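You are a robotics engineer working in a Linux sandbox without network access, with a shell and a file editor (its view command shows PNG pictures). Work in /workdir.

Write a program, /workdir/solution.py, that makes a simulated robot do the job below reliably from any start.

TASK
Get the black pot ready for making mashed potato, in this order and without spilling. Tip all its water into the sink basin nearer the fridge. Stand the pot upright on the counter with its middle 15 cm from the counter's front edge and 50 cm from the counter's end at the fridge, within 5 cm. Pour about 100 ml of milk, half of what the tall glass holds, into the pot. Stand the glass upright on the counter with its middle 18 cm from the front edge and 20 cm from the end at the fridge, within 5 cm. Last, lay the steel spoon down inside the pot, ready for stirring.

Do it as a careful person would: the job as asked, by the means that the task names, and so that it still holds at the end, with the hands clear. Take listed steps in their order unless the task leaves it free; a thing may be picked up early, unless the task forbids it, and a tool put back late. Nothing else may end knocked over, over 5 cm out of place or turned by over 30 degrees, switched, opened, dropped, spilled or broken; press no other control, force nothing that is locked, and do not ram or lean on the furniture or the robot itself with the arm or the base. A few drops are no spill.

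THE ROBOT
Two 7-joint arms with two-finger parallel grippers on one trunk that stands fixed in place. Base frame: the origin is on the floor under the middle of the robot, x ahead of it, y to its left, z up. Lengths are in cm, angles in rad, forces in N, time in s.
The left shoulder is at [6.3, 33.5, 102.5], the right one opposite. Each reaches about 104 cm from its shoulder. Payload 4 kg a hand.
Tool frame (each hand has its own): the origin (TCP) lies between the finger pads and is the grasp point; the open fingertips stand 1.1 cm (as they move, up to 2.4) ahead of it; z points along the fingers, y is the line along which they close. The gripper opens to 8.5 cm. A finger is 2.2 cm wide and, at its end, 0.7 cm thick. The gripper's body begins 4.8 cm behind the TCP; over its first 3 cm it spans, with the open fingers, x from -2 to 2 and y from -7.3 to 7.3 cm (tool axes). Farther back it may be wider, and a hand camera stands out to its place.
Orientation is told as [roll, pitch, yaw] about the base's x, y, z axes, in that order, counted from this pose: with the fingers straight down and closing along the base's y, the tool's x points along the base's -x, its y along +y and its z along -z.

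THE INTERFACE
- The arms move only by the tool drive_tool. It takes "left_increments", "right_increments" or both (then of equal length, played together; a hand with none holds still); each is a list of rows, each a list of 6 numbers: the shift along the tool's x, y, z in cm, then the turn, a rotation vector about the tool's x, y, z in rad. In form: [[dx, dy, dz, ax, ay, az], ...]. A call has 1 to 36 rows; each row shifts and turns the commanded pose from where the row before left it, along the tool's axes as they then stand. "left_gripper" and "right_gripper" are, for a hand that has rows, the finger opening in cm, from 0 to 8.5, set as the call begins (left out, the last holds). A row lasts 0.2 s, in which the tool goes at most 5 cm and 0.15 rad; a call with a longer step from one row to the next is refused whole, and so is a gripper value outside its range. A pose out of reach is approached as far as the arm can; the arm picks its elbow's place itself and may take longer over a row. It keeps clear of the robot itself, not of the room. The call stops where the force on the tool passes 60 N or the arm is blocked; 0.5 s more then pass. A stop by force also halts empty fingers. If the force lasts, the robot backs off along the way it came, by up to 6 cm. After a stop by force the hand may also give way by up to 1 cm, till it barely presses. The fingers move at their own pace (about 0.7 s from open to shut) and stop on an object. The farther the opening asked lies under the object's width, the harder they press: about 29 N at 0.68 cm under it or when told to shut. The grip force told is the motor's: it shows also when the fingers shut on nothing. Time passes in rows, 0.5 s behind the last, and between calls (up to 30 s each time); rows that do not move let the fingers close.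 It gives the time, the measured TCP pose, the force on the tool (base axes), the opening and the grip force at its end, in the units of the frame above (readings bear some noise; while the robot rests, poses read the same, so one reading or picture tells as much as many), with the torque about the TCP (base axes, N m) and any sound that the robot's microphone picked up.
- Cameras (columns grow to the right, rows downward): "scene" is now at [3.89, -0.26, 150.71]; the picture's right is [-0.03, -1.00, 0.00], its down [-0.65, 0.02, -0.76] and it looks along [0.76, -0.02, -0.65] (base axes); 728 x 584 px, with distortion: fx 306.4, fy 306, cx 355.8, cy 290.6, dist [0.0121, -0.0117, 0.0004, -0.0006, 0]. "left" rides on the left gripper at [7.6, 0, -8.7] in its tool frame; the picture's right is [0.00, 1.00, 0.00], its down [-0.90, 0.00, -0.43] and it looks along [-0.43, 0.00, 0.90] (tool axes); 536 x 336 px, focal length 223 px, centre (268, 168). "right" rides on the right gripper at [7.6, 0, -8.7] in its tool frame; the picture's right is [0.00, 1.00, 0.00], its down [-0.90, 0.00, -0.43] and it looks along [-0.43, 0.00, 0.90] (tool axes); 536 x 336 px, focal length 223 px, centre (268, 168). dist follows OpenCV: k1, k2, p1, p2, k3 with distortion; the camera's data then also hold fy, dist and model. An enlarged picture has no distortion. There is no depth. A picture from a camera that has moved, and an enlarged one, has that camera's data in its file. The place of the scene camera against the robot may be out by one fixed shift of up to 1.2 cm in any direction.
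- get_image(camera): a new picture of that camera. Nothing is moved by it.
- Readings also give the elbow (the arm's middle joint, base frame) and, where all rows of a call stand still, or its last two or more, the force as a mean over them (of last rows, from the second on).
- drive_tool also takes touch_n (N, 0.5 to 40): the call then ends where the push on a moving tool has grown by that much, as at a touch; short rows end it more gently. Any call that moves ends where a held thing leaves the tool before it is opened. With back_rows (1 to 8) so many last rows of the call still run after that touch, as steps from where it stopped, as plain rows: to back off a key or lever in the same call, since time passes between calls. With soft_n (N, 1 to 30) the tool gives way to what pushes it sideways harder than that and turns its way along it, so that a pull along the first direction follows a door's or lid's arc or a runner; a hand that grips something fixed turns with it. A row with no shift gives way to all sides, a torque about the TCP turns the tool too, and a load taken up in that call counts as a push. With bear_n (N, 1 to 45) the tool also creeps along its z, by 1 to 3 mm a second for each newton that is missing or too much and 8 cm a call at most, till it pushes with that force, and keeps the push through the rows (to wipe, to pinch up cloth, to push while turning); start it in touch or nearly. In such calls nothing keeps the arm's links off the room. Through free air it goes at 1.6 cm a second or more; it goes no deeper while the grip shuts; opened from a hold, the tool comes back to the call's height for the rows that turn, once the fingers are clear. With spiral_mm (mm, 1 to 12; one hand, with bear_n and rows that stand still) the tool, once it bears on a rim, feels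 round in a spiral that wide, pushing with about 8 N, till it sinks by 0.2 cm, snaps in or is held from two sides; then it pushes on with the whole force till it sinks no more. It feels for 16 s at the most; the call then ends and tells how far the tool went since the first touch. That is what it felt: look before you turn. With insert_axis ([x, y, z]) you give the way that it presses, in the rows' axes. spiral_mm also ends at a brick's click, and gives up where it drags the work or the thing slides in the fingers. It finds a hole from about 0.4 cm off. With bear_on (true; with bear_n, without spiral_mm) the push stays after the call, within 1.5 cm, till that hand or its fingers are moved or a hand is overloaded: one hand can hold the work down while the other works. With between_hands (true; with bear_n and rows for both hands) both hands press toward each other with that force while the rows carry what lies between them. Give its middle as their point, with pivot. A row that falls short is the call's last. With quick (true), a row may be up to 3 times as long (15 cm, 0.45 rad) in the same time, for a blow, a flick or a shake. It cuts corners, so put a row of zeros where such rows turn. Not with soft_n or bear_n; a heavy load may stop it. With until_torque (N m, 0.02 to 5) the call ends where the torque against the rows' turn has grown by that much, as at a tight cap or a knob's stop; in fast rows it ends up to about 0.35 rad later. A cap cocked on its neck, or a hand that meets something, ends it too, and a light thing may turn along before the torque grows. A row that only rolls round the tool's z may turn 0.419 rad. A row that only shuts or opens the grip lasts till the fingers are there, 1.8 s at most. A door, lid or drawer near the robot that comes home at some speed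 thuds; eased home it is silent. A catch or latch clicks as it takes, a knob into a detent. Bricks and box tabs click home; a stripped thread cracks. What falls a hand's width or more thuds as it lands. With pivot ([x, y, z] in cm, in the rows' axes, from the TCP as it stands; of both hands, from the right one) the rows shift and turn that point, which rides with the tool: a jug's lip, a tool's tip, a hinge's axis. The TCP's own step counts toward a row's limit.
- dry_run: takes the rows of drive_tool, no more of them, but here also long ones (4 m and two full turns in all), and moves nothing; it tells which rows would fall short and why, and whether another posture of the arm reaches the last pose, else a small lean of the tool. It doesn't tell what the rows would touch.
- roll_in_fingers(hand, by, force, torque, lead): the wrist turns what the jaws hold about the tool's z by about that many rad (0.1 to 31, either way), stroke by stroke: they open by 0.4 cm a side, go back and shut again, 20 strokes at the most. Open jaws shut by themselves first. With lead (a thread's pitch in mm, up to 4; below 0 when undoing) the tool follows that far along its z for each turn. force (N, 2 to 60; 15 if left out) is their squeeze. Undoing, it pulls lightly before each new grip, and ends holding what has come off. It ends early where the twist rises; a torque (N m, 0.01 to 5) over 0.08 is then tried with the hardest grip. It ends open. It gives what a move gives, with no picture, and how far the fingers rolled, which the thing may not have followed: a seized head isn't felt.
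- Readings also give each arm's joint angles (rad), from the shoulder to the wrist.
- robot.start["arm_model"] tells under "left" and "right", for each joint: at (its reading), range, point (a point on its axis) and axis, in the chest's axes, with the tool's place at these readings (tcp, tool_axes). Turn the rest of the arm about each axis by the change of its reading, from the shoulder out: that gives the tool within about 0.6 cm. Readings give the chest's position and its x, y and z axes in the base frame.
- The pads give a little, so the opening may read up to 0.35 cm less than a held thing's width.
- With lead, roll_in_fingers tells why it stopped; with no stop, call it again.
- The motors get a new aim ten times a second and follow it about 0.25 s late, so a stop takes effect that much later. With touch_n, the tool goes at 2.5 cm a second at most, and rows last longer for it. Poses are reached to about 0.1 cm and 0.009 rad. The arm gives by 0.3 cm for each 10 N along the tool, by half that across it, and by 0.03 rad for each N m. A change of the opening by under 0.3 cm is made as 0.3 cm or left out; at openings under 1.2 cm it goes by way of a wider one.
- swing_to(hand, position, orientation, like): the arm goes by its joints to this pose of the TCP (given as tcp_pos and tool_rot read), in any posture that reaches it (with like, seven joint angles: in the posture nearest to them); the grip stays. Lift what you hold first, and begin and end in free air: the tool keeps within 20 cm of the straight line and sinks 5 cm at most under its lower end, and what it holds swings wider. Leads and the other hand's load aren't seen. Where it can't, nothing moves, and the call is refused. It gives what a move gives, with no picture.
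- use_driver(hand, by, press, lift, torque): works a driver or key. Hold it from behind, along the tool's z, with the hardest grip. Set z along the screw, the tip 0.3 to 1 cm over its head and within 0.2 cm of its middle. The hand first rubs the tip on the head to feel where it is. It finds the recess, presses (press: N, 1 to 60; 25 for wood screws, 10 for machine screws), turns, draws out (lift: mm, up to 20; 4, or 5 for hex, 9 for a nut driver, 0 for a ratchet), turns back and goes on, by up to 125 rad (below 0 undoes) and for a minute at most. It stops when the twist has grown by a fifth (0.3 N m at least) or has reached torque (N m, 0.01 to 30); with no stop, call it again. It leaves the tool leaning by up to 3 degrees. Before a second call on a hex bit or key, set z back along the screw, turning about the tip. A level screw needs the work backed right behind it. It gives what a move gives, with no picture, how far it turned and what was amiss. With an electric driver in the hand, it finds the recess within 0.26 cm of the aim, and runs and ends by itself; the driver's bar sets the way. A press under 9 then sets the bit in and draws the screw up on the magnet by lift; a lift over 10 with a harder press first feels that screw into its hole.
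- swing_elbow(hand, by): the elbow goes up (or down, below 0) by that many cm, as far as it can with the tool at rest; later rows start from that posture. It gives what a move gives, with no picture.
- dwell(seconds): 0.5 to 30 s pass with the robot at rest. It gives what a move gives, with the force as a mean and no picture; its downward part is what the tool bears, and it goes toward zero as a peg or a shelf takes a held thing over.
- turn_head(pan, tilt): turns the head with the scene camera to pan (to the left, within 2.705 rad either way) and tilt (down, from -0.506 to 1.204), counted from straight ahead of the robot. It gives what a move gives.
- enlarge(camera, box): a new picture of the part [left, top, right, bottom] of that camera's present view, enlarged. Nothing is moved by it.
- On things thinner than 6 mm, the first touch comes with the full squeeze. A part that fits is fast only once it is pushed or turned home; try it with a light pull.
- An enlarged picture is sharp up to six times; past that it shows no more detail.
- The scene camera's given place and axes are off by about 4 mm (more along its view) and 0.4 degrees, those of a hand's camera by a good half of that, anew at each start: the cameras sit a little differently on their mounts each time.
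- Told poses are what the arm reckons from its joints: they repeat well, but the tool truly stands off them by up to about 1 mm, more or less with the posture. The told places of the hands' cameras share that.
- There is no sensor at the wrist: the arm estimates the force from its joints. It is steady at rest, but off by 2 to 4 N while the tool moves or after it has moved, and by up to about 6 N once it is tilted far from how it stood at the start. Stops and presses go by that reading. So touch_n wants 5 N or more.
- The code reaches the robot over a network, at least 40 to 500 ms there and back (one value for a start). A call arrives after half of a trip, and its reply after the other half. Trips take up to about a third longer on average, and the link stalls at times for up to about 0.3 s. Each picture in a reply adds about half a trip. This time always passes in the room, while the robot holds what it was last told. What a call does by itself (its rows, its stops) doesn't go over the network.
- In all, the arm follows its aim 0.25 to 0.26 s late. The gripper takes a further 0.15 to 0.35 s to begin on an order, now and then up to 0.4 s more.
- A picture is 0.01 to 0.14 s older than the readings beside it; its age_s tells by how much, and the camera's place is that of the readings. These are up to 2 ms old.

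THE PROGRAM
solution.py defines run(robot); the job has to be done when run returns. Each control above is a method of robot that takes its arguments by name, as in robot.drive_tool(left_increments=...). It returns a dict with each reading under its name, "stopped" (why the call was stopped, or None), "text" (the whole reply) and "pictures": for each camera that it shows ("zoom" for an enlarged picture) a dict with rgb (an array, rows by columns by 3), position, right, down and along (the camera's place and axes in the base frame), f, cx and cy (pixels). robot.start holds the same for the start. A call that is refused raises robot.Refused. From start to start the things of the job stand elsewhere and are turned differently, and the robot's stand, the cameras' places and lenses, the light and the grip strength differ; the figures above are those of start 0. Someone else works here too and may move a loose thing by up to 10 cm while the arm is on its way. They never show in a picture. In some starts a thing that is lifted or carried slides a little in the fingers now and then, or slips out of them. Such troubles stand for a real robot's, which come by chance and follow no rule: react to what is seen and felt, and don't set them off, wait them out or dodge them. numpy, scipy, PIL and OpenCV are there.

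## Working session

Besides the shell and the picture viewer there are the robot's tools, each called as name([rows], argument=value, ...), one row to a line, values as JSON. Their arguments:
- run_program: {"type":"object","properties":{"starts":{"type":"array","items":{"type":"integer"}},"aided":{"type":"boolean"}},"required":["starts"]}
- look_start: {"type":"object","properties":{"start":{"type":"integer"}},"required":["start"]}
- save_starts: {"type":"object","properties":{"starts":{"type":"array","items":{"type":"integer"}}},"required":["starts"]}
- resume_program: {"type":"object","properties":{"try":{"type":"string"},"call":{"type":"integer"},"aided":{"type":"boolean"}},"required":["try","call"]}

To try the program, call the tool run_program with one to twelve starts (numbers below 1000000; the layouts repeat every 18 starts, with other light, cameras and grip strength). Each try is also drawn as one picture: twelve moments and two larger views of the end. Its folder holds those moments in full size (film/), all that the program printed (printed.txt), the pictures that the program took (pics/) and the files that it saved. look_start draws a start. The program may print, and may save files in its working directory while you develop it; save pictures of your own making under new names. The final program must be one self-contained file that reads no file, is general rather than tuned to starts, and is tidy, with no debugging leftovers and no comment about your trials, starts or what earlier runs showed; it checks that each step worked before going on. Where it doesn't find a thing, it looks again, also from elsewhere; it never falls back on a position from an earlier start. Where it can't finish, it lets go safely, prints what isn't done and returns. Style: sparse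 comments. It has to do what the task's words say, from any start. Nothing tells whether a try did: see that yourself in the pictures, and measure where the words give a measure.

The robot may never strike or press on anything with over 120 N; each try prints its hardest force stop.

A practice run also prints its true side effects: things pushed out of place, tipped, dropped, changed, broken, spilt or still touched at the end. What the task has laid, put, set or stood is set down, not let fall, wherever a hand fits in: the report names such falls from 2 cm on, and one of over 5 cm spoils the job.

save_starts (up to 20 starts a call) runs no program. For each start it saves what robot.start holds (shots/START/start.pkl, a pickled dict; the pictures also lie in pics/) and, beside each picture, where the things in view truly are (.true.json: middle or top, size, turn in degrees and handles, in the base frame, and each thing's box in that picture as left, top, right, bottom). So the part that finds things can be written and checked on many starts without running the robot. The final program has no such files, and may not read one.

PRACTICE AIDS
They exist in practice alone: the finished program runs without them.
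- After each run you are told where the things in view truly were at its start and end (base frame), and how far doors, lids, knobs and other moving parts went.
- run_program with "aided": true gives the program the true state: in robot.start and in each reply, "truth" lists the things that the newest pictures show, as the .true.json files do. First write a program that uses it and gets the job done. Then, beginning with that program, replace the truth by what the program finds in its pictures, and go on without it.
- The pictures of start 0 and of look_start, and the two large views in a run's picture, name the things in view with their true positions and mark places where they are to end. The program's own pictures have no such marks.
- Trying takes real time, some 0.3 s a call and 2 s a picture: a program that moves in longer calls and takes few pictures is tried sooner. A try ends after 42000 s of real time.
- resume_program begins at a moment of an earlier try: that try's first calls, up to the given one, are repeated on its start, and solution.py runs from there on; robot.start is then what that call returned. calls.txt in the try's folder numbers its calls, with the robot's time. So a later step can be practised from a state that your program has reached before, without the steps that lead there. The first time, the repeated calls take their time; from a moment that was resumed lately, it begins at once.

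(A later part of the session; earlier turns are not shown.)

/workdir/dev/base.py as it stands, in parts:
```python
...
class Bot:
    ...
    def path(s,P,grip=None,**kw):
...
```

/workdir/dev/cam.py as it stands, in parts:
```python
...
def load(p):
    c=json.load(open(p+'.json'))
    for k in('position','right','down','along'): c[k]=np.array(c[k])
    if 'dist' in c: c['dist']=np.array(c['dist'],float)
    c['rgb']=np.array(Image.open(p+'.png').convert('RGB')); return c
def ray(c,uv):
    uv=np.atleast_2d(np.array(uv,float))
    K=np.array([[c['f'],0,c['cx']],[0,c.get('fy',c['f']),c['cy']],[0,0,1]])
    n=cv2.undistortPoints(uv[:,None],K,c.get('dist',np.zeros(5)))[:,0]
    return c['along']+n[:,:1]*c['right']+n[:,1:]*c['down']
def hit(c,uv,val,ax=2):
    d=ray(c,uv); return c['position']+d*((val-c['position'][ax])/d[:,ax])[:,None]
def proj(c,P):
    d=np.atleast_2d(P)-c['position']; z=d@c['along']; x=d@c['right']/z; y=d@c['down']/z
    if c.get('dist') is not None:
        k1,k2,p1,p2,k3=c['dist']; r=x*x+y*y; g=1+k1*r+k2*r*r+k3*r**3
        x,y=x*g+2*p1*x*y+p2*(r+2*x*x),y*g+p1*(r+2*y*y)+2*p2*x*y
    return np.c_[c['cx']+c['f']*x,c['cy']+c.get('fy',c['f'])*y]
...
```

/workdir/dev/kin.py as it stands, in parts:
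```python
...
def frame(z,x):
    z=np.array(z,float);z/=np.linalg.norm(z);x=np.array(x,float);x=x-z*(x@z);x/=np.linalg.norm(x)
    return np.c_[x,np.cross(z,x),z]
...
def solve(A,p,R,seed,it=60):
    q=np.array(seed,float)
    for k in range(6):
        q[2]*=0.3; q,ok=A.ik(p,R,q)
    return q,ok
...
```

View /tmp/a.png

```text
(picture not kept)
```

View /tmp/b.png

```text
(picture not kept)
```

```bash
cd /workdir/dev; cat >> cam.py <<'EOF'
def tri(*obs):
    A=np.zeros((3,3));b=np.zeros(3)
    for c,uv in obs:
        d=ray(c,uv)[0]; d/=np.linalg.norm(d); M=np.eye(3)-np.outer(d,d); A+=M; b+=M@c['position']
    p=np.linalg.solve(A,b); return p,[np.linalg.norm(proj(c,p)[0]-uv).round(1) for c,uv in obs]
EOF
python3 -c "
from cam import *
np.set_printoptions(precision=1,suppress=True)
L=lambda r,n:load(f'../runs/00{r}_start0/pics/{n}')
s=L(2,'002_scene'); l=L(5,'017_left'); r=L(5,'018_right'); l2=L(5,'020_left'); r2=L(5,'026_right'); z=L(5,'013_zoom')
print('knob',tri((s,(437,97)),(r,(151,9))),tri((s,(490,97)),(r,(231,10))))
print('cab left front',tri((s,(267,124)),(l,(379,39))))
print('cab right front',tri((s,(620,117)),(r,(449,56))))
print('spout top',tri((z,(238/.8,(538-467)/.8)),(l,(149,135)),(l2,(45,115))))
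print('spout end',tri((z,(267/.8,(768-467)/.8)),(l2,(55,208))))
print('hinge',tri((L(2,'011_scene'),(392,302)),(r2,(294,201))))
for x in(98,100,103): print('fridge back',hit(s,[[513,192],[541,123]],x,0),hit(r,[[368,84],[356,164]],x,0))
ims=[cv2.resize((255*(c['rgb']/255)**0.4).astype(np.uint8),None,fx=1.6,fy=1.6) for c in(r2,L(5,'009_right'),L(2,'000_right'),r)]
Image.fromarray(np.vstack([np.hstack(ims[:2]),np.hstack(ims[2:])])).save('/tmp/a.png')
"
```

```text
knob (array([ 67.6, -16.6, 141.8]), [np.float64(1.0), np.float64(1.4)]) (array([ 67.3, -26. , 141.8]), [np.float64(0.7), np.float64(0.9)])
cab left front (array([ 74. ,  16. , 136.5]), [np.float64(1.9), np.float64(2.6)])
cab right front (array([ 70.2, -53.8, 137.9]), [np.float64(1.0), np.float64(1.6)])
spout top (array([ 81. ,  56.6, 120.7]), [np.float64(24.7), np.float64(3.8), np.float64(6.8)])
spout end (array([ 68.1,  52.4, 109.8]), [np.float64(18.5), np.float64(7.4)])
hinge (array([ 32.4, -61.3, 116.3]), [np.float64(0.6), np.float64(0.6)])
fridge back [[ 98.  -53.3 111.2]
 [ 98.  -54.6 131.1]] [[ 98.  -54.3 134.8]
 [ 98.  -54.6 113.6]]
fridge back [[100.  -54.4 110.4]
 [100.  -55.7 130.7]] [[100.  -55.1 134.9]
 [100.  -55.4 113. ]]
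fridge back [[103.  -56.1 109.1]
 [103.  -57.5 130. ]] [[103.  -56.2 134.9]
 [103.  -56.5 112. ]]
```

View /tmp/a.png

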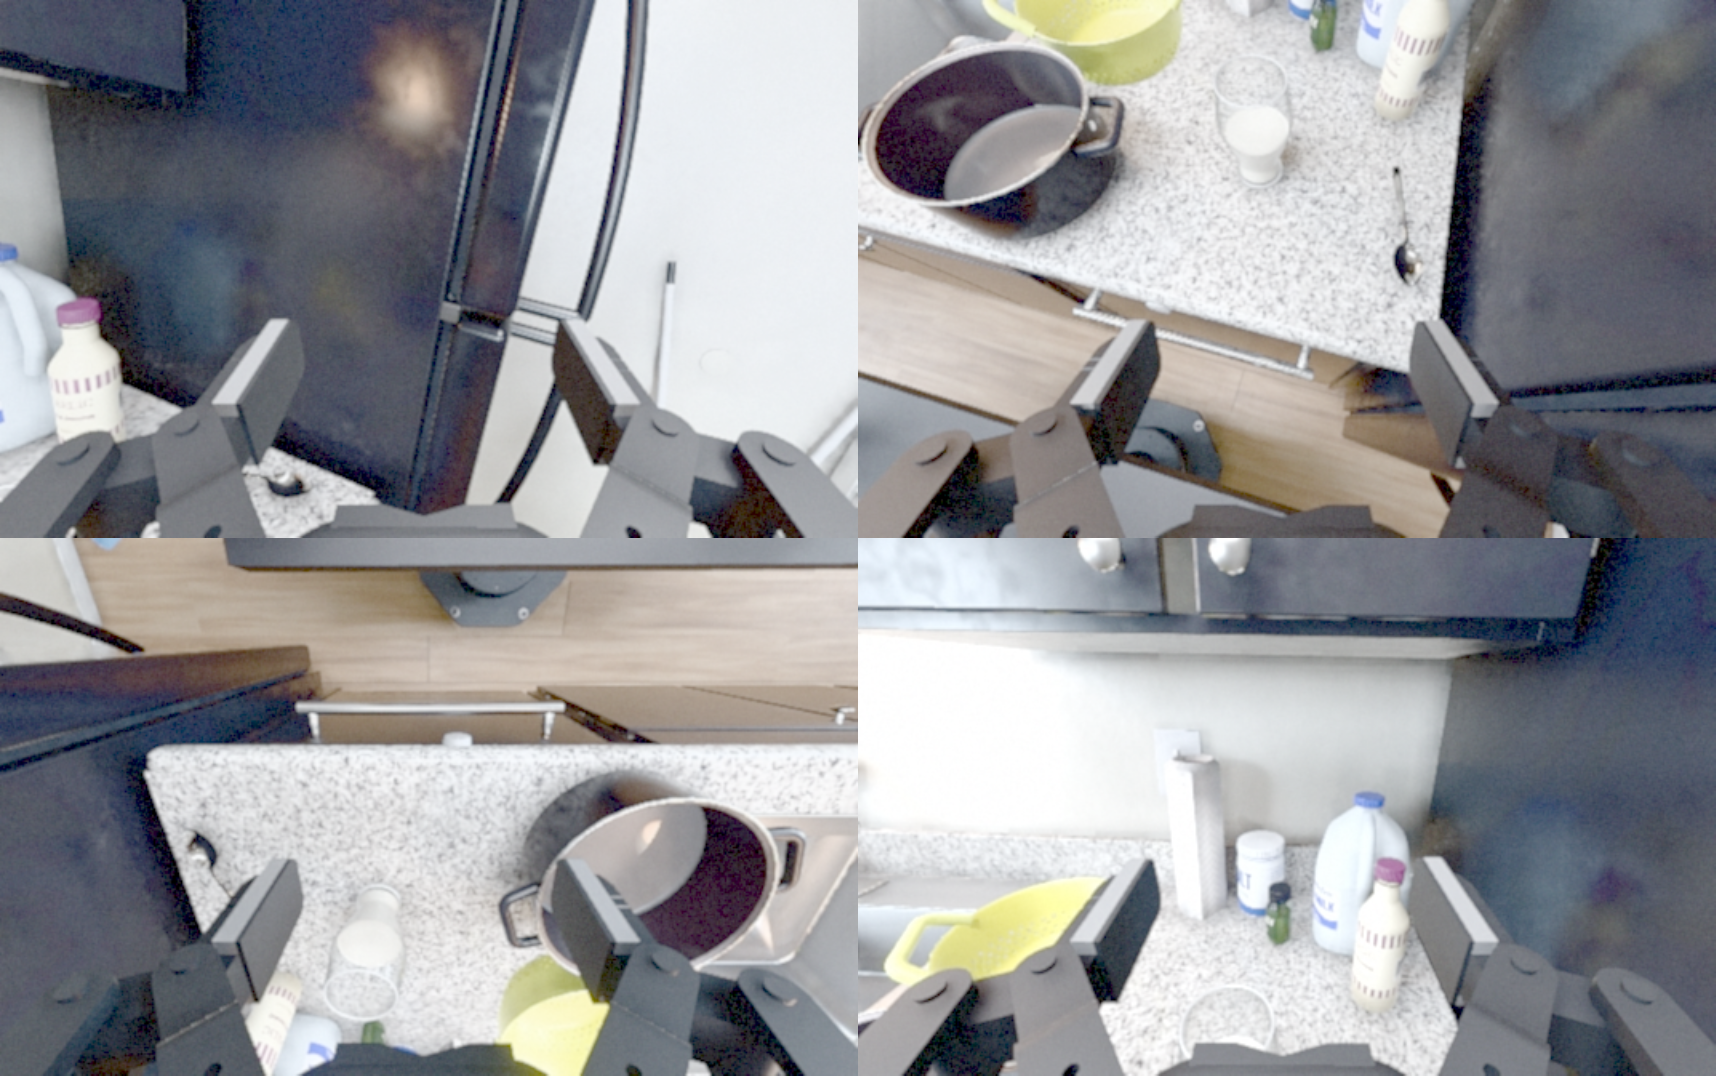

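```bash
cd /workdir/dev; python3 -c "
from cam import *
np.set_printoptions(precision=1,suppress=True)
L=lambda r,n:load(f'../runs/00{r}_start0/pics/{n}')
l=L(5,'017_left'); l2=L(5,'020_left'); z=L(5,'013_zoom'); l0=L(5,'008_left')
print('right cone',tri((z,(368/.8,(765-467)/.8)),(l2,(97,198))))
ims=[cv2.resize(c['rgb'][y:y+150,x:x+170],None,fx=3,fy=3,interpolation=cv2.INTER_CUBIC) for c,x,y in((l,80,100),(l2,0,90),(l0,0,0))]
Image.fromarray(np.hstack(ims)).save('/tmp/a.png')
# vertical-plane rectification through the glass axis
def plane(c,G,res=.02):
    f=G[:2]-c['position'][:2]; f/=np.linalg.norm(f); s=np.array([f[1],-f[0],0])
    U,V=np.meshgrid(np.arange(-5.5,5.5,res),np.arange(17,-2,-res))
    m=proj(c,G+U.reshape(-1,1)*s+V.reshape(-1,1)*[0,0,1]).astype(np.float32).reshape(*U.shape,2)
    im=cv2.remap(c['rgb'],m[...,0],m[...,1],cv2.INTER_CUBIC)
    for v in range(0,16):
        for u in range(-5,6): cv2.circle(im,(int((u+5.5)/res),int((17-v)/res)),2,(255,0,0) if v%5 else (0,255,0),-1)
    return im
G=np.array([59,-26.3,91.5])
Image.fromarray(np.hstack([plane(L(4,n),G) for n in('005_zoom','007_right')]+[plane(L(5,'032_right'),G)])).save('/tmp/b.png')
"
```

```text
right cone (array([202.8, 138. ,  23.7]), [np.float64(0.4), np.float64(0.1)])
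```

View /tmp/a.png

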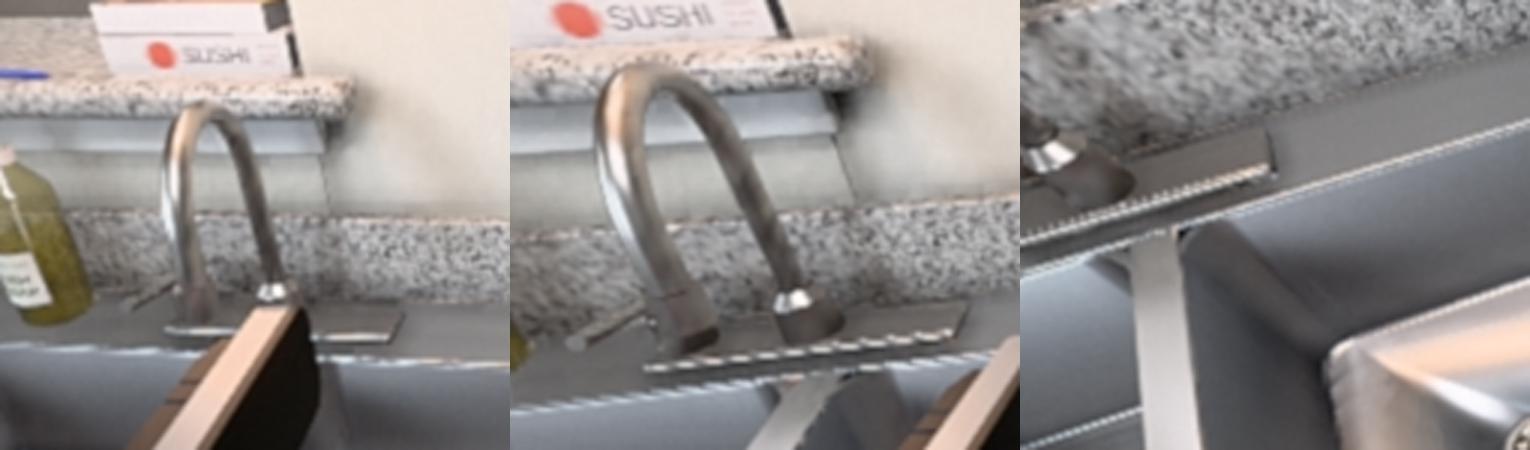

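View /tmp/b.png

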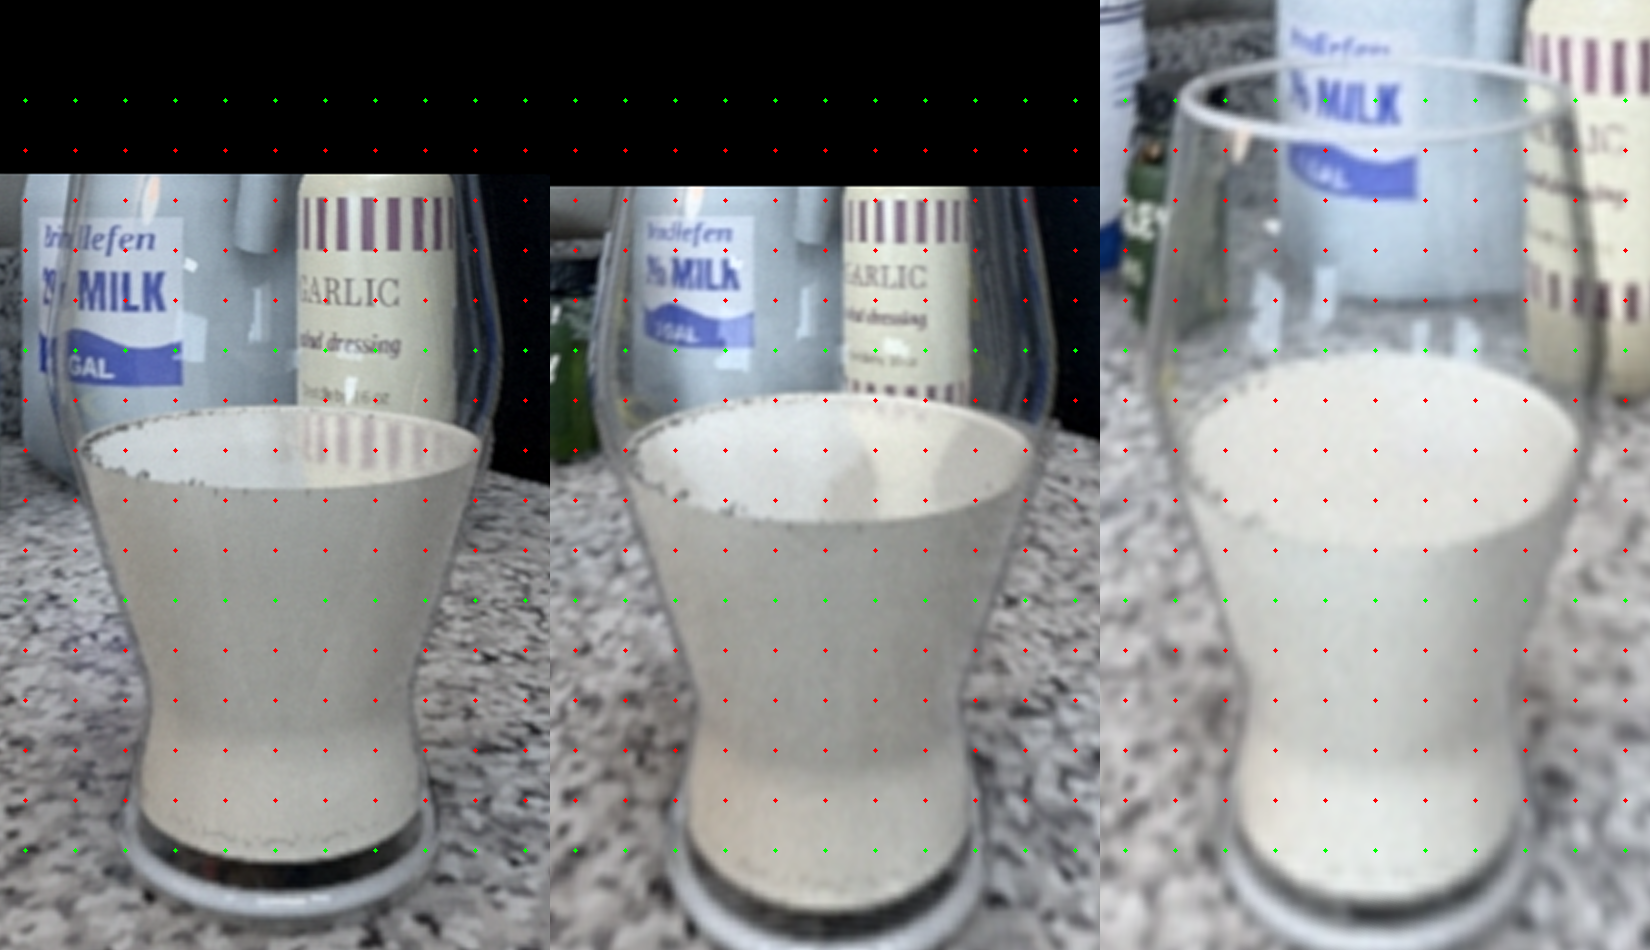

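```bash
mkdir -p /workdir/src; cd /workdir/src; cat > a_geom.py <<'EOF'
"""Empty the black pot into the sink, pour half the milk into it and lay the spoon inside.

Lengths are in cm. The counter frame has its origin at the counter's front corner by the fridge,
x toward the wall, y toward the sink and z up from the top.
"""
from itertools import product

import cv2
import numpy as np
from scipy import ndimage
from scipy.optimize import brentq, least_squares, minimize
from scipy.spatial.transform import Rotation

HANDS = ("left", "right")
SIDE = {"left": 1, "right": -1}
X, Y, Z = np.eye(3)
DEG = np.pi / 180

POT_GOAL = np.array([15.0, 50.0])
GLASS_GOAL = np.array([18.0, 20.0])
MILK_ML = 100.0

POT_RADIUS, POT_HEIGHT = 12.3, 10.6
HANDLE_REACH, HANDLE_HEIGHT = 15.4, 8.8
HANDLE_LOOP = np.array([[4.0, 11.8], [4.0, 13.3], [3.7, 14.7], [2.6, 15.4], [1.3, 15.4], [0.0, 15.4]])
GLASS_Z = np.array([0.0, 1.0, 2.0, 3.3, 5.0, 6.0, 8.0, 9.7, 12.0, 15.0])
GLASS_R = np.array([3.1, 3.05, 2.85, 2.75, 3.15, 3.5, 4.2, 4.5, 4.35, 4.0])
GLASS_WALL, GLASS_FLOOR, GLASS_HEIGHT = 0.2, 0.9, 15.0
SPOON_LENGTH = 18.9


class Trouble(Exception):
    """A step did not work out."""


def shift(x=0.0, y=0.0, z=0.0):
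    pose = np.eye(4)
    pose[:3, 3] = x, y, z
    return pose


def turn(axis, angle):
    x, y, z = axis
    cross = np.array([[0, -z, y, 0], [z, 0, -x, 0], [-y, x, 0, 0], [0, 0, 0, 0]])
    return np.eye(4) + np.sin(angle) * cross + (1 - np.cos(angle)) * cross @ cross


def make_pose(position, rotation):
    pose = shift(*position)
    pose[:3, :3] = rotation
    return pose


def inverse(pose):
    return np.linalg.inv(pose)


def place(pose, points):
    return np.asarray(points, float) @ pose[:3, :3].T + pose[:3, 3]


def yaw_of(pose):
    return np.arctan2(pose[1, 0], pose[0, 0])


def twist(a, b):
    """The shift and rotation vector that lead from pose a to pose b, in a's axes."""
    step = inverse(a) @ b
    return np.r_[step[:3, 3], Rotation.from_matrix(step[:3, :3]).as_rotvec()]


def from_twist(step):
    return make_pose(step[:3], Rotation.from_rotvec(step[3:]).as_matrix())


def gap(a, b):
    step = twist(a, b)
    return np.linalg.norm(step[:3]), np.linalg.norm(step[3:])


def line(a, b, pace=3.0, spin=0.12, ease=False):
    distance, angle = gap(a, b)
    count = int(max(distance / pace, angle / spin) * (1.5 if ease else 1)) + 1
    shares = np.arange(1, count + 1) / count
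    if ease:
        shares = shares ** 2 * (3 - 2 * shares)
    step = twist(a, b)
    return [a @ from_twist(step * share) for share in shares]


def aim(heading, dip):
    """Tool orientation with the fingers toward the heading, dipped below level, camera on top."""
    level = make_pose((0, 0, 0), np.c_[Z, -Y, X])
    return turn(Z, heading) @ turn(Y, dip) @ level


def ring(radius, height, count=90):
    angles = np.linspace(0, 2 * np.pi, count, endpoint=False)
    return np.c_[radius * np.cos(angles), radius * np.sin(angles), np.full(count, height)]


class Arm:
    """Kinematics of one arm, from the model that the robot tells."""

    def __init__(self, start, hand):
        model = start["arm_model"][hand]
        chest = shift(*start["chest position"])
        self.side = SIDE[hand]
        self.home = np.array(model["at"])
        self.low, self.high = np.array(model["range"]).T
        self.points = place(chest, model["point"])
        self.axes = np.array(model["axis"]) / np.linalg.norm(model["axis"], axis=1)[:, None]
        axes = Rotation.from_matrix(np.array(model["tool_axes"]).T).as_matrix()
        self.tool = chest @ make_pose(model["tcp"], axes)

    def forward(self, joints):
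        link, points, axes = np.eye(4), [], []
        for point, axis, angle in zip(self.points, self.axes, joints - self.home):
            points.append(place(link, point))
            axes.append(link[:3, :3] @ axis)
            link = link @ turn(axis, angle)
            link[:3, 3] = points[-1] - link[:3, :3] @ point
        return link @ self.tool, np.array(points), np.array(axes)

    def track(self, pose, joints):
        """The nearest joint angles that reach the pose, or None."""
        for _ in range(25):
            tool, points, axes = self.forward(joints)
            error = (twist(tool, pose).reshape(2, 3) @ tool[:3, :3].T / [[30], [1]]).ravel()
            if np.abs(error).max() < 1e-3:
                return joints
            jacobian = np.vstack([np.cross(axes, tool[:3, 3] - points).T / 30, axes.T])
            step = jacobian.T @ np.linalg.solve(jacobian @ jacobian.T + 1e-4 * np.eye(6), error)
            joints = np.clip(joints + step * min(1, 0.5 / np.abs(step).max()), self.low, self.high)
        return None

    def posture(self, pose, wrist_up=False):
        """Joint angles for the pose with the elbow up and the wrist bent down or up, or None."""
        wrist = place(pose, place(inverse(self.tool), self.points[5])) - self.points[1]
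        upper, fore = np.linalg.norm(self.points[[3, 5]] - self.points[[1, 3]], axis=1)
        span = np.linalg.norm(wrist)
        if not upper - fore < span < upper + fore:
            return None
        elbow = np.arccos((span ** 2 - upper ** 2 - fore ** 2) / (2 * upper * fore))
        lean = np.arccos(wrist[2] / span) - np.arcsin(fore * np.sin(elbow) / span)
        joints = np.array([-self.side * np.arctan2(wrist[1], wrist[0]), lean, 0, elbow, 0, 0, 0])
        tool, _, axes = self.forward(joints)
        basis = np.c_[np.cross(axes[5], axes[4]), axes[5], axes[4]]
        rest = basis.T @ pose[:3, :3] @ tool[:3, :3].T @ basis
        sign = -1 if wrist_up else 1
        joints[4:] = (np.arctan2(sign * rest[1, 2], sign * rest[0, 2]),
                      sign * np.arccos(np.clip(rest[2, 2], -1, 1)),
                      np.arctan2(sign * rest[2, 1], -sign * rest[2, 0]))
        return self.track(pose, np.clip(joints, self.low, self.high))

    def slack(self, joints):
        """How far the joints are from their ends and the elbow from straight."""
        return min((joints - self.low).min(), (self.high - joints).min(), joints[3] - 0.25)

    def spheres(self, joints):
        elbow, wrist = self.forward(joints)[1][[3, 5]]
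        return np.c_[np.linspace(elbow, wrist, 5), [6.0, 4.8, 4.3, 4.3, 5.3]]


def hand_spheres(pose, opening):
    """The hand from fingertips to wrist, as rows of centre and radius."""
    half = opening / 2
    ahead = np.sqrt(33.05 - (half - 0.57) ** 2) - 4.4
    joint = np.array([0, half + 1.9, ahead - 4.0, 1.4])
    knuckle = np.array([0, 5.0 + 0.16 * half, -6.35 - 0.55 * half, 1.4])
    side = np.array([[0.6, half + 0.35, ahead + 0.6, 0.5], [-0.6, half + 0.35, ahead + 0.6, 0.5],
                     [0, half + 0.5, ahead - 1.2, 1.0], joint, (joint + knuckle) / 2, knuckle,
                     [5.3, 2.8, -15.6, 2.2]])
    body = np.array([[0, 0, -10, 3.8], [0, 0, -13, 3.9], [0, 0, -17, 3.9], [0, 0, -21, 4.0],
                     [0, 0, -26, 4.4], [8.2, 0, -10.1, 2.2]])
    return moved(pose, np.vstack([side, side * [1, -1, 1, 1], body]))


def moved(pose, spheres):
    return np.c_[place(pose, spheres[:, :3]), spheres[:, 3]]


def handle_points():
    loops = np.vstack([HANDLE_LOOP * signs for signs in product((1, -1), repeat=2)])
    return np.c_[loops, np.full(len(loops), HANDLE_HEIGHT)]


def pot_spheres(pose):
    points = np.vstack([ring(POT_RADIUS - 0.7, POT_HEIGHT - 0.7, 48), ring(10.8, 0.7, 48), handle_points()])
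    return np.c_[place(pose, points), np.full(len(points), 0.7)]


def glass_spheres(pose):
    return moved(pose, np.array([[0, 0, 2.5, 3.6], [0, 0, 8.5, 4.5], [0, 0, 12.0, 5.0]]))


class Kitchen:
    """What is known of the room: the counter frame and the poses of the things, in the base frame."""

    FURNITURE = np.array([
        [[-10, -90, -90], [70, -3.5, 90]],   # fridge
        [[31, -5, 45], [70, 70, 130]],       # wall cabinet
        [[35.5, 0, 0], [70, 13.5, 22]],      # bottles along the back
        [[44, 0, 0], [70, 46, 29]],
        [[41, 109, 0], [70, 122, 31]],       # tap
    ])

    def __init__(self, counter):
        self.counter = counter
        self.things = {}

    def at(self, x, y, z=0.0, yaw=0.0):
        return self.counter @ shift(x, y, z) @ turn(Z, yaw)

    def spot(self, pose):
        return place(inverse(self.counter), pose[:3, 3])[:2]

    def clearance(self, spheres, **changes):
        """Least distance from the spheres to furniture and things; changes move things or drop them."""
        points = spheres[:, :3]
        local = place(inverse(self.counter), points)[:, None]
        beyond = np.maximum(self.FURNITURE[:, 0] - local, local - self.FURNITURE[:, 1])
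        distances = [np.linalg.norm(np.maximum(beyond, 0), axis=2).min(axis=1)]
        for name, pose in {**self.things, **changes}.items():
            if pose is None:
                continue
            local = place(inverse(pose), points)
            for x, y, radius, bottom, top in SHAPES[name]:
                across = np.hypot(local[:, 0] - x, local[:, 1] - y) - radius
                above = np.maximum(local[:, 2] - top, bottom - local[:, 2])
                inside = np.minimum(np.maximum(across, above), 0)
                distances.append(np.hypot(np.maximum(across, 0), np.maximum(above, 0)) + inside)
        return (np.min(distances, axis=0) - spheres[:, 3]).min()


# Upright cylinders that enclose each thing: x, y, radius, bottom, top.
SHAPES = {
    "pot": [(0, 0, 11.8, 0, 9.6), (0, 0, POT_RADIUS, 9.6, POT_HEIGHT)]
           + [(x, y, 2.5, 7.9, 9.6) for x in (-2.4, 0, 2.4) for y in (-13.9, 13.9)],
    "glass": [(0, 0, 3.5, 0, 6), (0, 0, 4.55, 6, 13), (0, 0, 4.2, 13, GLASS_HEIGHT)],
    "colander": [(0, 0, 8.5, 0, 5), (0, 0, 10.6, 5, 10.5)]
                + [(x, y, 2.8, 9.5, 14) for x in (-3, 0, 3) for y in (-11.2, 11.2)],
    "spoon": [(x, 0, 1.0, 0, 1.8) for x in np.arange(-8.5, 4, 1.5)] + [(5.3, 0, 2, 0, 1.8), (7.5, 0, 2, 0, 1.8)],
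}


def handle_grip(hand, lean):
    """The tool's pose on its handle in the pot's frame, leaning outward about the bar."""
    side = SIDE[hand]
    return shift(0, side * HANDLE_REACH, HANDLE_HEIGHT) @ turn(X, -side * lean) @ aim(0, np.pi / 2)


def glass_grip():
    """The tool's pose on the glass's waist, in a glass frame whose x is the way of approach."""
    return shift(-0.5, 0, 3.5) @ aim(0, 10 * DEG)
EOF
cd ../dev; cat > lay.py <<'EOF'
import sys,json,pickle; sys.path.insert(0,'/workdir/src')
from a_geom import *
np.set_printoptions(precision=1,suppress=True,linewidth=220)
def truth(s):
    T={}
    for c in['scene','left','right']:
        for t in json.load(open(f'/workdir/shots/{s%18}/pics/000_{c}.true.json'))['things']: T[t['name']]=t
    return T
def layout(s):
    T=truth(s); c=T['sink counter']['centre']
    K=Kitchen(shift(c[0]-33.0,c[1]-107.9,91.5))
    for n,m in(('pot','black pot'),('glass','tall glass'),('spoon','spoon')):
        K.things[n]=shift(*T[m]['centre'][:2],91.5)@turn(Z,(T[m]['yaw']+(180 if n=='pot' else 0))*DEG)
    K.things['colander']=K.at(38.2,54.5,0,32*DEG)
    st=pickle.load(open(f'/workdir/shots/{s%18}/start.pkl','rb'))
    return K,{h:Arm(st,h) for h in HANDS}
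EOF
cat > k3.py <<'EOF'
from lay import *
def check(K,A,h,P,w,up=False,**ch):
    q=A[h].posture(P,up)
    if q is None or A[h].slack(q)<0.05: return -9
    return K.clearance(np.vstack([hand_spheres(P,w),A[h].spheres(q)]),**ch)
yaws=np.arange(-60,70,10)
print(yaws)
for s in range(18):
    K,A=layout(s); pot=K.things['pot']
    g=[min(check(K,A,'right',pot@handle_grip('right',a*DEG)@shift(0,0,-b),3,pot=None) for b in(0,4)) for a in(15,22,30)]
    out=[]
    for y in yaws:
        P=K.at(14,51,0,y*DEG)
        out.append(min([check(K,A,h,P@handle_grip(h,25*DEG)@shift(0,0,-b),3,pot=None) for h in HANDS for b in(0,4)]+[K.clearance(pot_spheres(P),pot=None,colander=None)]))
    print(s,K.counter[:2,3],K.spot(K.things['glass']),np.array(g),np.array(out))
phis=np.arange(-70,45,10); print(phis)
for s in range(18):
    K,A=layout(s); out=[];o2=[]
    G=K.spot(K.things['glass']); pot=K.at(14,51,0,(40 if G[0]<16 else 0)*DEG)
    for p in phis:
        out.append(min(check(K,A,'right',K.at(*G,0,p*DEG)@shift(-b,0,u)@glass_grip(),8.5,True,pot=pot,glass=None,spoon=None) for b,u in((0,0),(7,0),(7,14))))
        o2.append(min(check(K,A,'right',K.at(18,20,0,p*DEG)@shift(-b,0,u)@glass_grip(),8.5,True,pot=pot,glass=None,spoon=None) for b,u in((0,0),(7,0),(7,14))))
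    print(s,G,np.array(out),np.array(o2)[:8])
EOF
python3 k3.py
```

```text
[-60 -50 -40 -30 -20 -10   0  10  20  30  40  50  60]
0 [ 37.1 -53. ] [21.9 26.7] [3.9 2.6 1. ] [-9.  -9.   0.5  1.8  2.1  0.8  0.8 -1.5 -1.7 -0.4 -0.8 -9.  -9. ]
1 [ 37.1 -53. ] [ 6.1 28.2] [5.3 4.6 4.6] [-9.  -9.   0.5 -1.3 -2.9 -1.5  1.4  4.3  2.8 -0.4 -0.8 -9.  -9. ]
2 [ 42.1 -53. ] [29.  25.8] [5.3 4.6 4.6] [-9.  -9.  -9.   1.8  2.1  4.2  3.2  2.7  1.7 -0.4 -9.  -9.  -9. ]
3 [ 32.1 -48. ] [22.4 28.3] [ 2.5  1.5 -0.2] [-9.  -2.3  0.5  1.8  2.1  0.8  0.8 -1.3 -2.9 -1.5 -0.8 -0.8 -9. ]
4 [ 32.1 -53. ] [35.2 21.3] [5.3 4.6 4.6] [-9.  -2.3  0.5  1.8  2.1  4.2  7.1  7.3  2.8 -0.4 -0.8 -0.8 -9. ]
5 [ 37.1 -53. ] [ 8.  24.8] [5.3 4.6 4.6] [-9.  -9.   0.5  1.3 -1.1 -1.5  0.8  4.2  2.8 -0.4 -0.8 -9.  -9. ]
6 [ 42.1 -53. ] [25.6 15.9] [5.3 4.6 4.6] [-9.  -9.  -9.   1.8  2.1  4.2  7.1  7.3  2.8 -0.4 -9.  -9.  -9. ]
7 [ 32.1 -53. ] [ 9.4 22.1] [5.3 4.6 4.6] [-9.  -2.3  0.5  1.8  1.7  0.2  1.2  4.6  2.8 -0.4 -0.8 -0.8 -9. ]
8 [ 32.1 -53. ] [ 9.7 29.7] [5.3 4.6 4.6] [-9.  -2.3  0.5  0.2 -2.7 -3.8 -1.6  0.9  2.8 -0.4 -0.8 -0.8 -9. ]
9 [ 37.1 -53. ] [31.1 24.3] [5.3 4.6 4.6] [-9.  -9.   0.5  1.8  2.1  4.2  5.5  4.7  2.8 -0.4 -0.8 -9.  -9. ]
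10 [ 42.1 -53. ] [ 8.9 22.9] [5.3 4.6 4.6] [-9.  -9.  -9.   1.8  1.  -0.6  1.1  4.6  2.8 -0.4 -9.  -9.  -9. ]
11 [ 37.1 -53. ] [ 4.8 29.7] [5.3 4.6 4.6] [-9.  -9.   0.3 -2.8 -2.9 -0.5  2.1  4.9  2.8 -0.4 -0.8 -9.  -9. ]
12 [ 37.1 -53. ] [25.2 26. ] [5.3 4.2 2.7] [-9.  -9.   0.5  1.8  2.1  2.4  1.3  1.5 -1.3 -1.  -0.8 -9.  -9. ]
13 [ 32.1 -53. ] [26.8 27.3] [5.3 4.1 2.7] [-9.  -2.3  0.5  1.8  2.1  3.1  1.3  1.2 -0.7 -1.5 -0.8 -0.8 -9. ]
14 [ 37.1 -53. ] [13.4 26.8] [5.3 4.6 4.3] [-9.  -9.   0.5  0.8  0.8 -1.5 -2.9 -1.1  2.1 -0.4 -0.8 -9.  -9. ]
15 [ 32.1 -48. ] [15.  28.9] [3.1 2.5 1.8] [-9.  -2.3  0.5  0.8  0.8 -1.1 -3.3 -2.9  0.1 -0.4 -0.8 -0.8 -9. ]
16 [ 37.1 -53. ] [28.  23.9] [5.3 4.6 4.6] [-9.  -9.   0.5  1.8  2.1  4.2  3.8  3.9  1.6 -0.4 -0.8 -9.  -9. ]
17 [ 37.1 -53. ] [ 4.6 22.4] [5.3 4.6 4.6] [-9.  -9.   0.5  1.8  0.6  1.5  4.8  7.3  2.8 -0.4 -0.8 -9.  -9. ]
[-70 -60 -50 -40 -30 -20 -10   0  10  20  30  40]
0 [21.9 26.7] [-7.7 -7.7 -6.1 -3.5 -1.4  0.1 -9.  -9.  -9.  -9.  -9.  -0.9] [-6.5 -4.9 -0.   1.6 -9.  -9.  -9.  -9. ]
1 [ 6.1 28.2] [-3.3 -0.7  1.4  3.4  4.3 -9.  -9.  -9.  -9.  -9.  -9.  -9. ] [-6.5 -4.9 -0.   3.8 -9.  -9.  -9.  -9. ]
2 [29.  25.8] [-7.  -7.  -7.  -6.1 -3.2 -1.6  1.5  2.9  4.6  6.   5.  -0.4] [-6.5 -4.9 -0.   1.6  3.2 -9.  -9.  -9. ]
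3 [22.4 28.3] [-8.2 -7.9 -7.2 -5.2 -3.1 -0.9 -9.  -9.  -9.  -9.  -9.  -9. ] [-6.5 -4.8 -0.   1.6  3.2 -9.  -9.  -9. ]
4 [35.2 21.3] [-6.1 -6.5 -6.5 -6.  -4.5 -0.2 -9.  -9.  -9.   1.  -0.3 -4.9] [-6.5 -4.8 -0.   1.6 -9.  -9.  -9.  -9. ]
5 [ 8.  24.8] [-2.2 -0.1  2.5  4.6 -9.  -9.  -9.  -9.  -9.  -9.  -9.  -9. ] [-6.5 -4.9 -0.   3.8 -9.  -9.  -9.  -9. ]
6 [25.6 15.9] [-6.5 -6.  -3.9  0.6  4.2  7.  -9.  -9.   4.8  0.6 -4.9 -5.3] [-6.5 -4.9 -0.   1.6  3.2 -9.  -9.  -9. ]
7 [ 9.4 22.1] [-2.3  1.2  3.5 -9.  -9.  -9.  -9.  -9.  -9.  -9.  -9.  -9. ] [-6.5 -4.8 -0.   3.8 -9.  -9.  -9.  -9. ]
8 [ 9.7 29.7] [-6.  -4.5 -2.2 -0.2  1.5 -9.  -9.  -9.  -9.  -9.  -9.  -9. ] [-6.5 -4.8 -0.   3.8 -9.  -9.  -9.  -9. ]
9 [31.1 24.3] [-6.5 -7.  -7.  -6.1 -3.8 -0.8  2.1 -9.  -9.   5.9  3.4 -1.9] [-6.5 -4.9 -0.   1.6 -9.  -9.  -9.  -9. ]
10 [ 8.9 22.9] [-1.8  0.8  3.2  5.7 -9.  -9.  -9.  -9.  -9.  -9.  -9.  -1. ] [-6.5 -4.9 -0.   3.8  6.2 -9.  -9.  -9. ]
11 [ 4.8 29.7] [-2.9 -0.5  1.4  3.   3.8 -9.  -9.  -9.  -9.  -9.  -9.  -9. ] [-6.5 -4.8 -0.   3.8 -9.  -9.  -9.  -9. ]
12 [25.2 26. ] [-7.7 -7.7 -7.  -4.2 -2.4 -0.3 -9.  -9.  -9.  -9.   2.3 -0.2] [-6.5 -4.9 -0.   1.6 -9.  -9.  -9.  -9. ]
13 [26.8 27.3] [-7.7 -7.7 -7.5 -6.  -2.9 -1.8 -9.  -9.  -9.  -9.  -9.  -0.6] [-6.5 -4.8 -0.   1.6 -9.  -9.  -9.  -9. ]
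14 [13.4 26.8] [-6.7 -4.9 -2.7 -0.1  1.9 -9.  -9.  -9.  -9.  -9.  -9.  -9. ] [-6.5 -4.9 -0.   3.8 -9.  -9.  -9.  -9. ]
15 [15.  28.9] [-9.  -6.  -5.3 -2.8 -0.7  1.4 -9.  -9.  -9.  -9.  -9.  -9. ] [-6.5 -4.9 -0.   3.8  6.2 -9.  -9.  -9. ]
16 [28.  23.9] [-7.  -7.  -7.  -5.  -2.9  0.5 -9.  -9.  -9.  -9.   2.  -2.3] [-6.5 -4.9 -0.   1.6 -9.  -9.  -9.  -9. ]
17 [ 4.6 22.4] [ 1.5  4.   6.6 -9.  -9.  -9.  -9.  -9.  -9.  -9.  -9.  -9. ] [-6.5 -4.9 -0.   3.8 -9.  -9.  -9.  -9. ]
```

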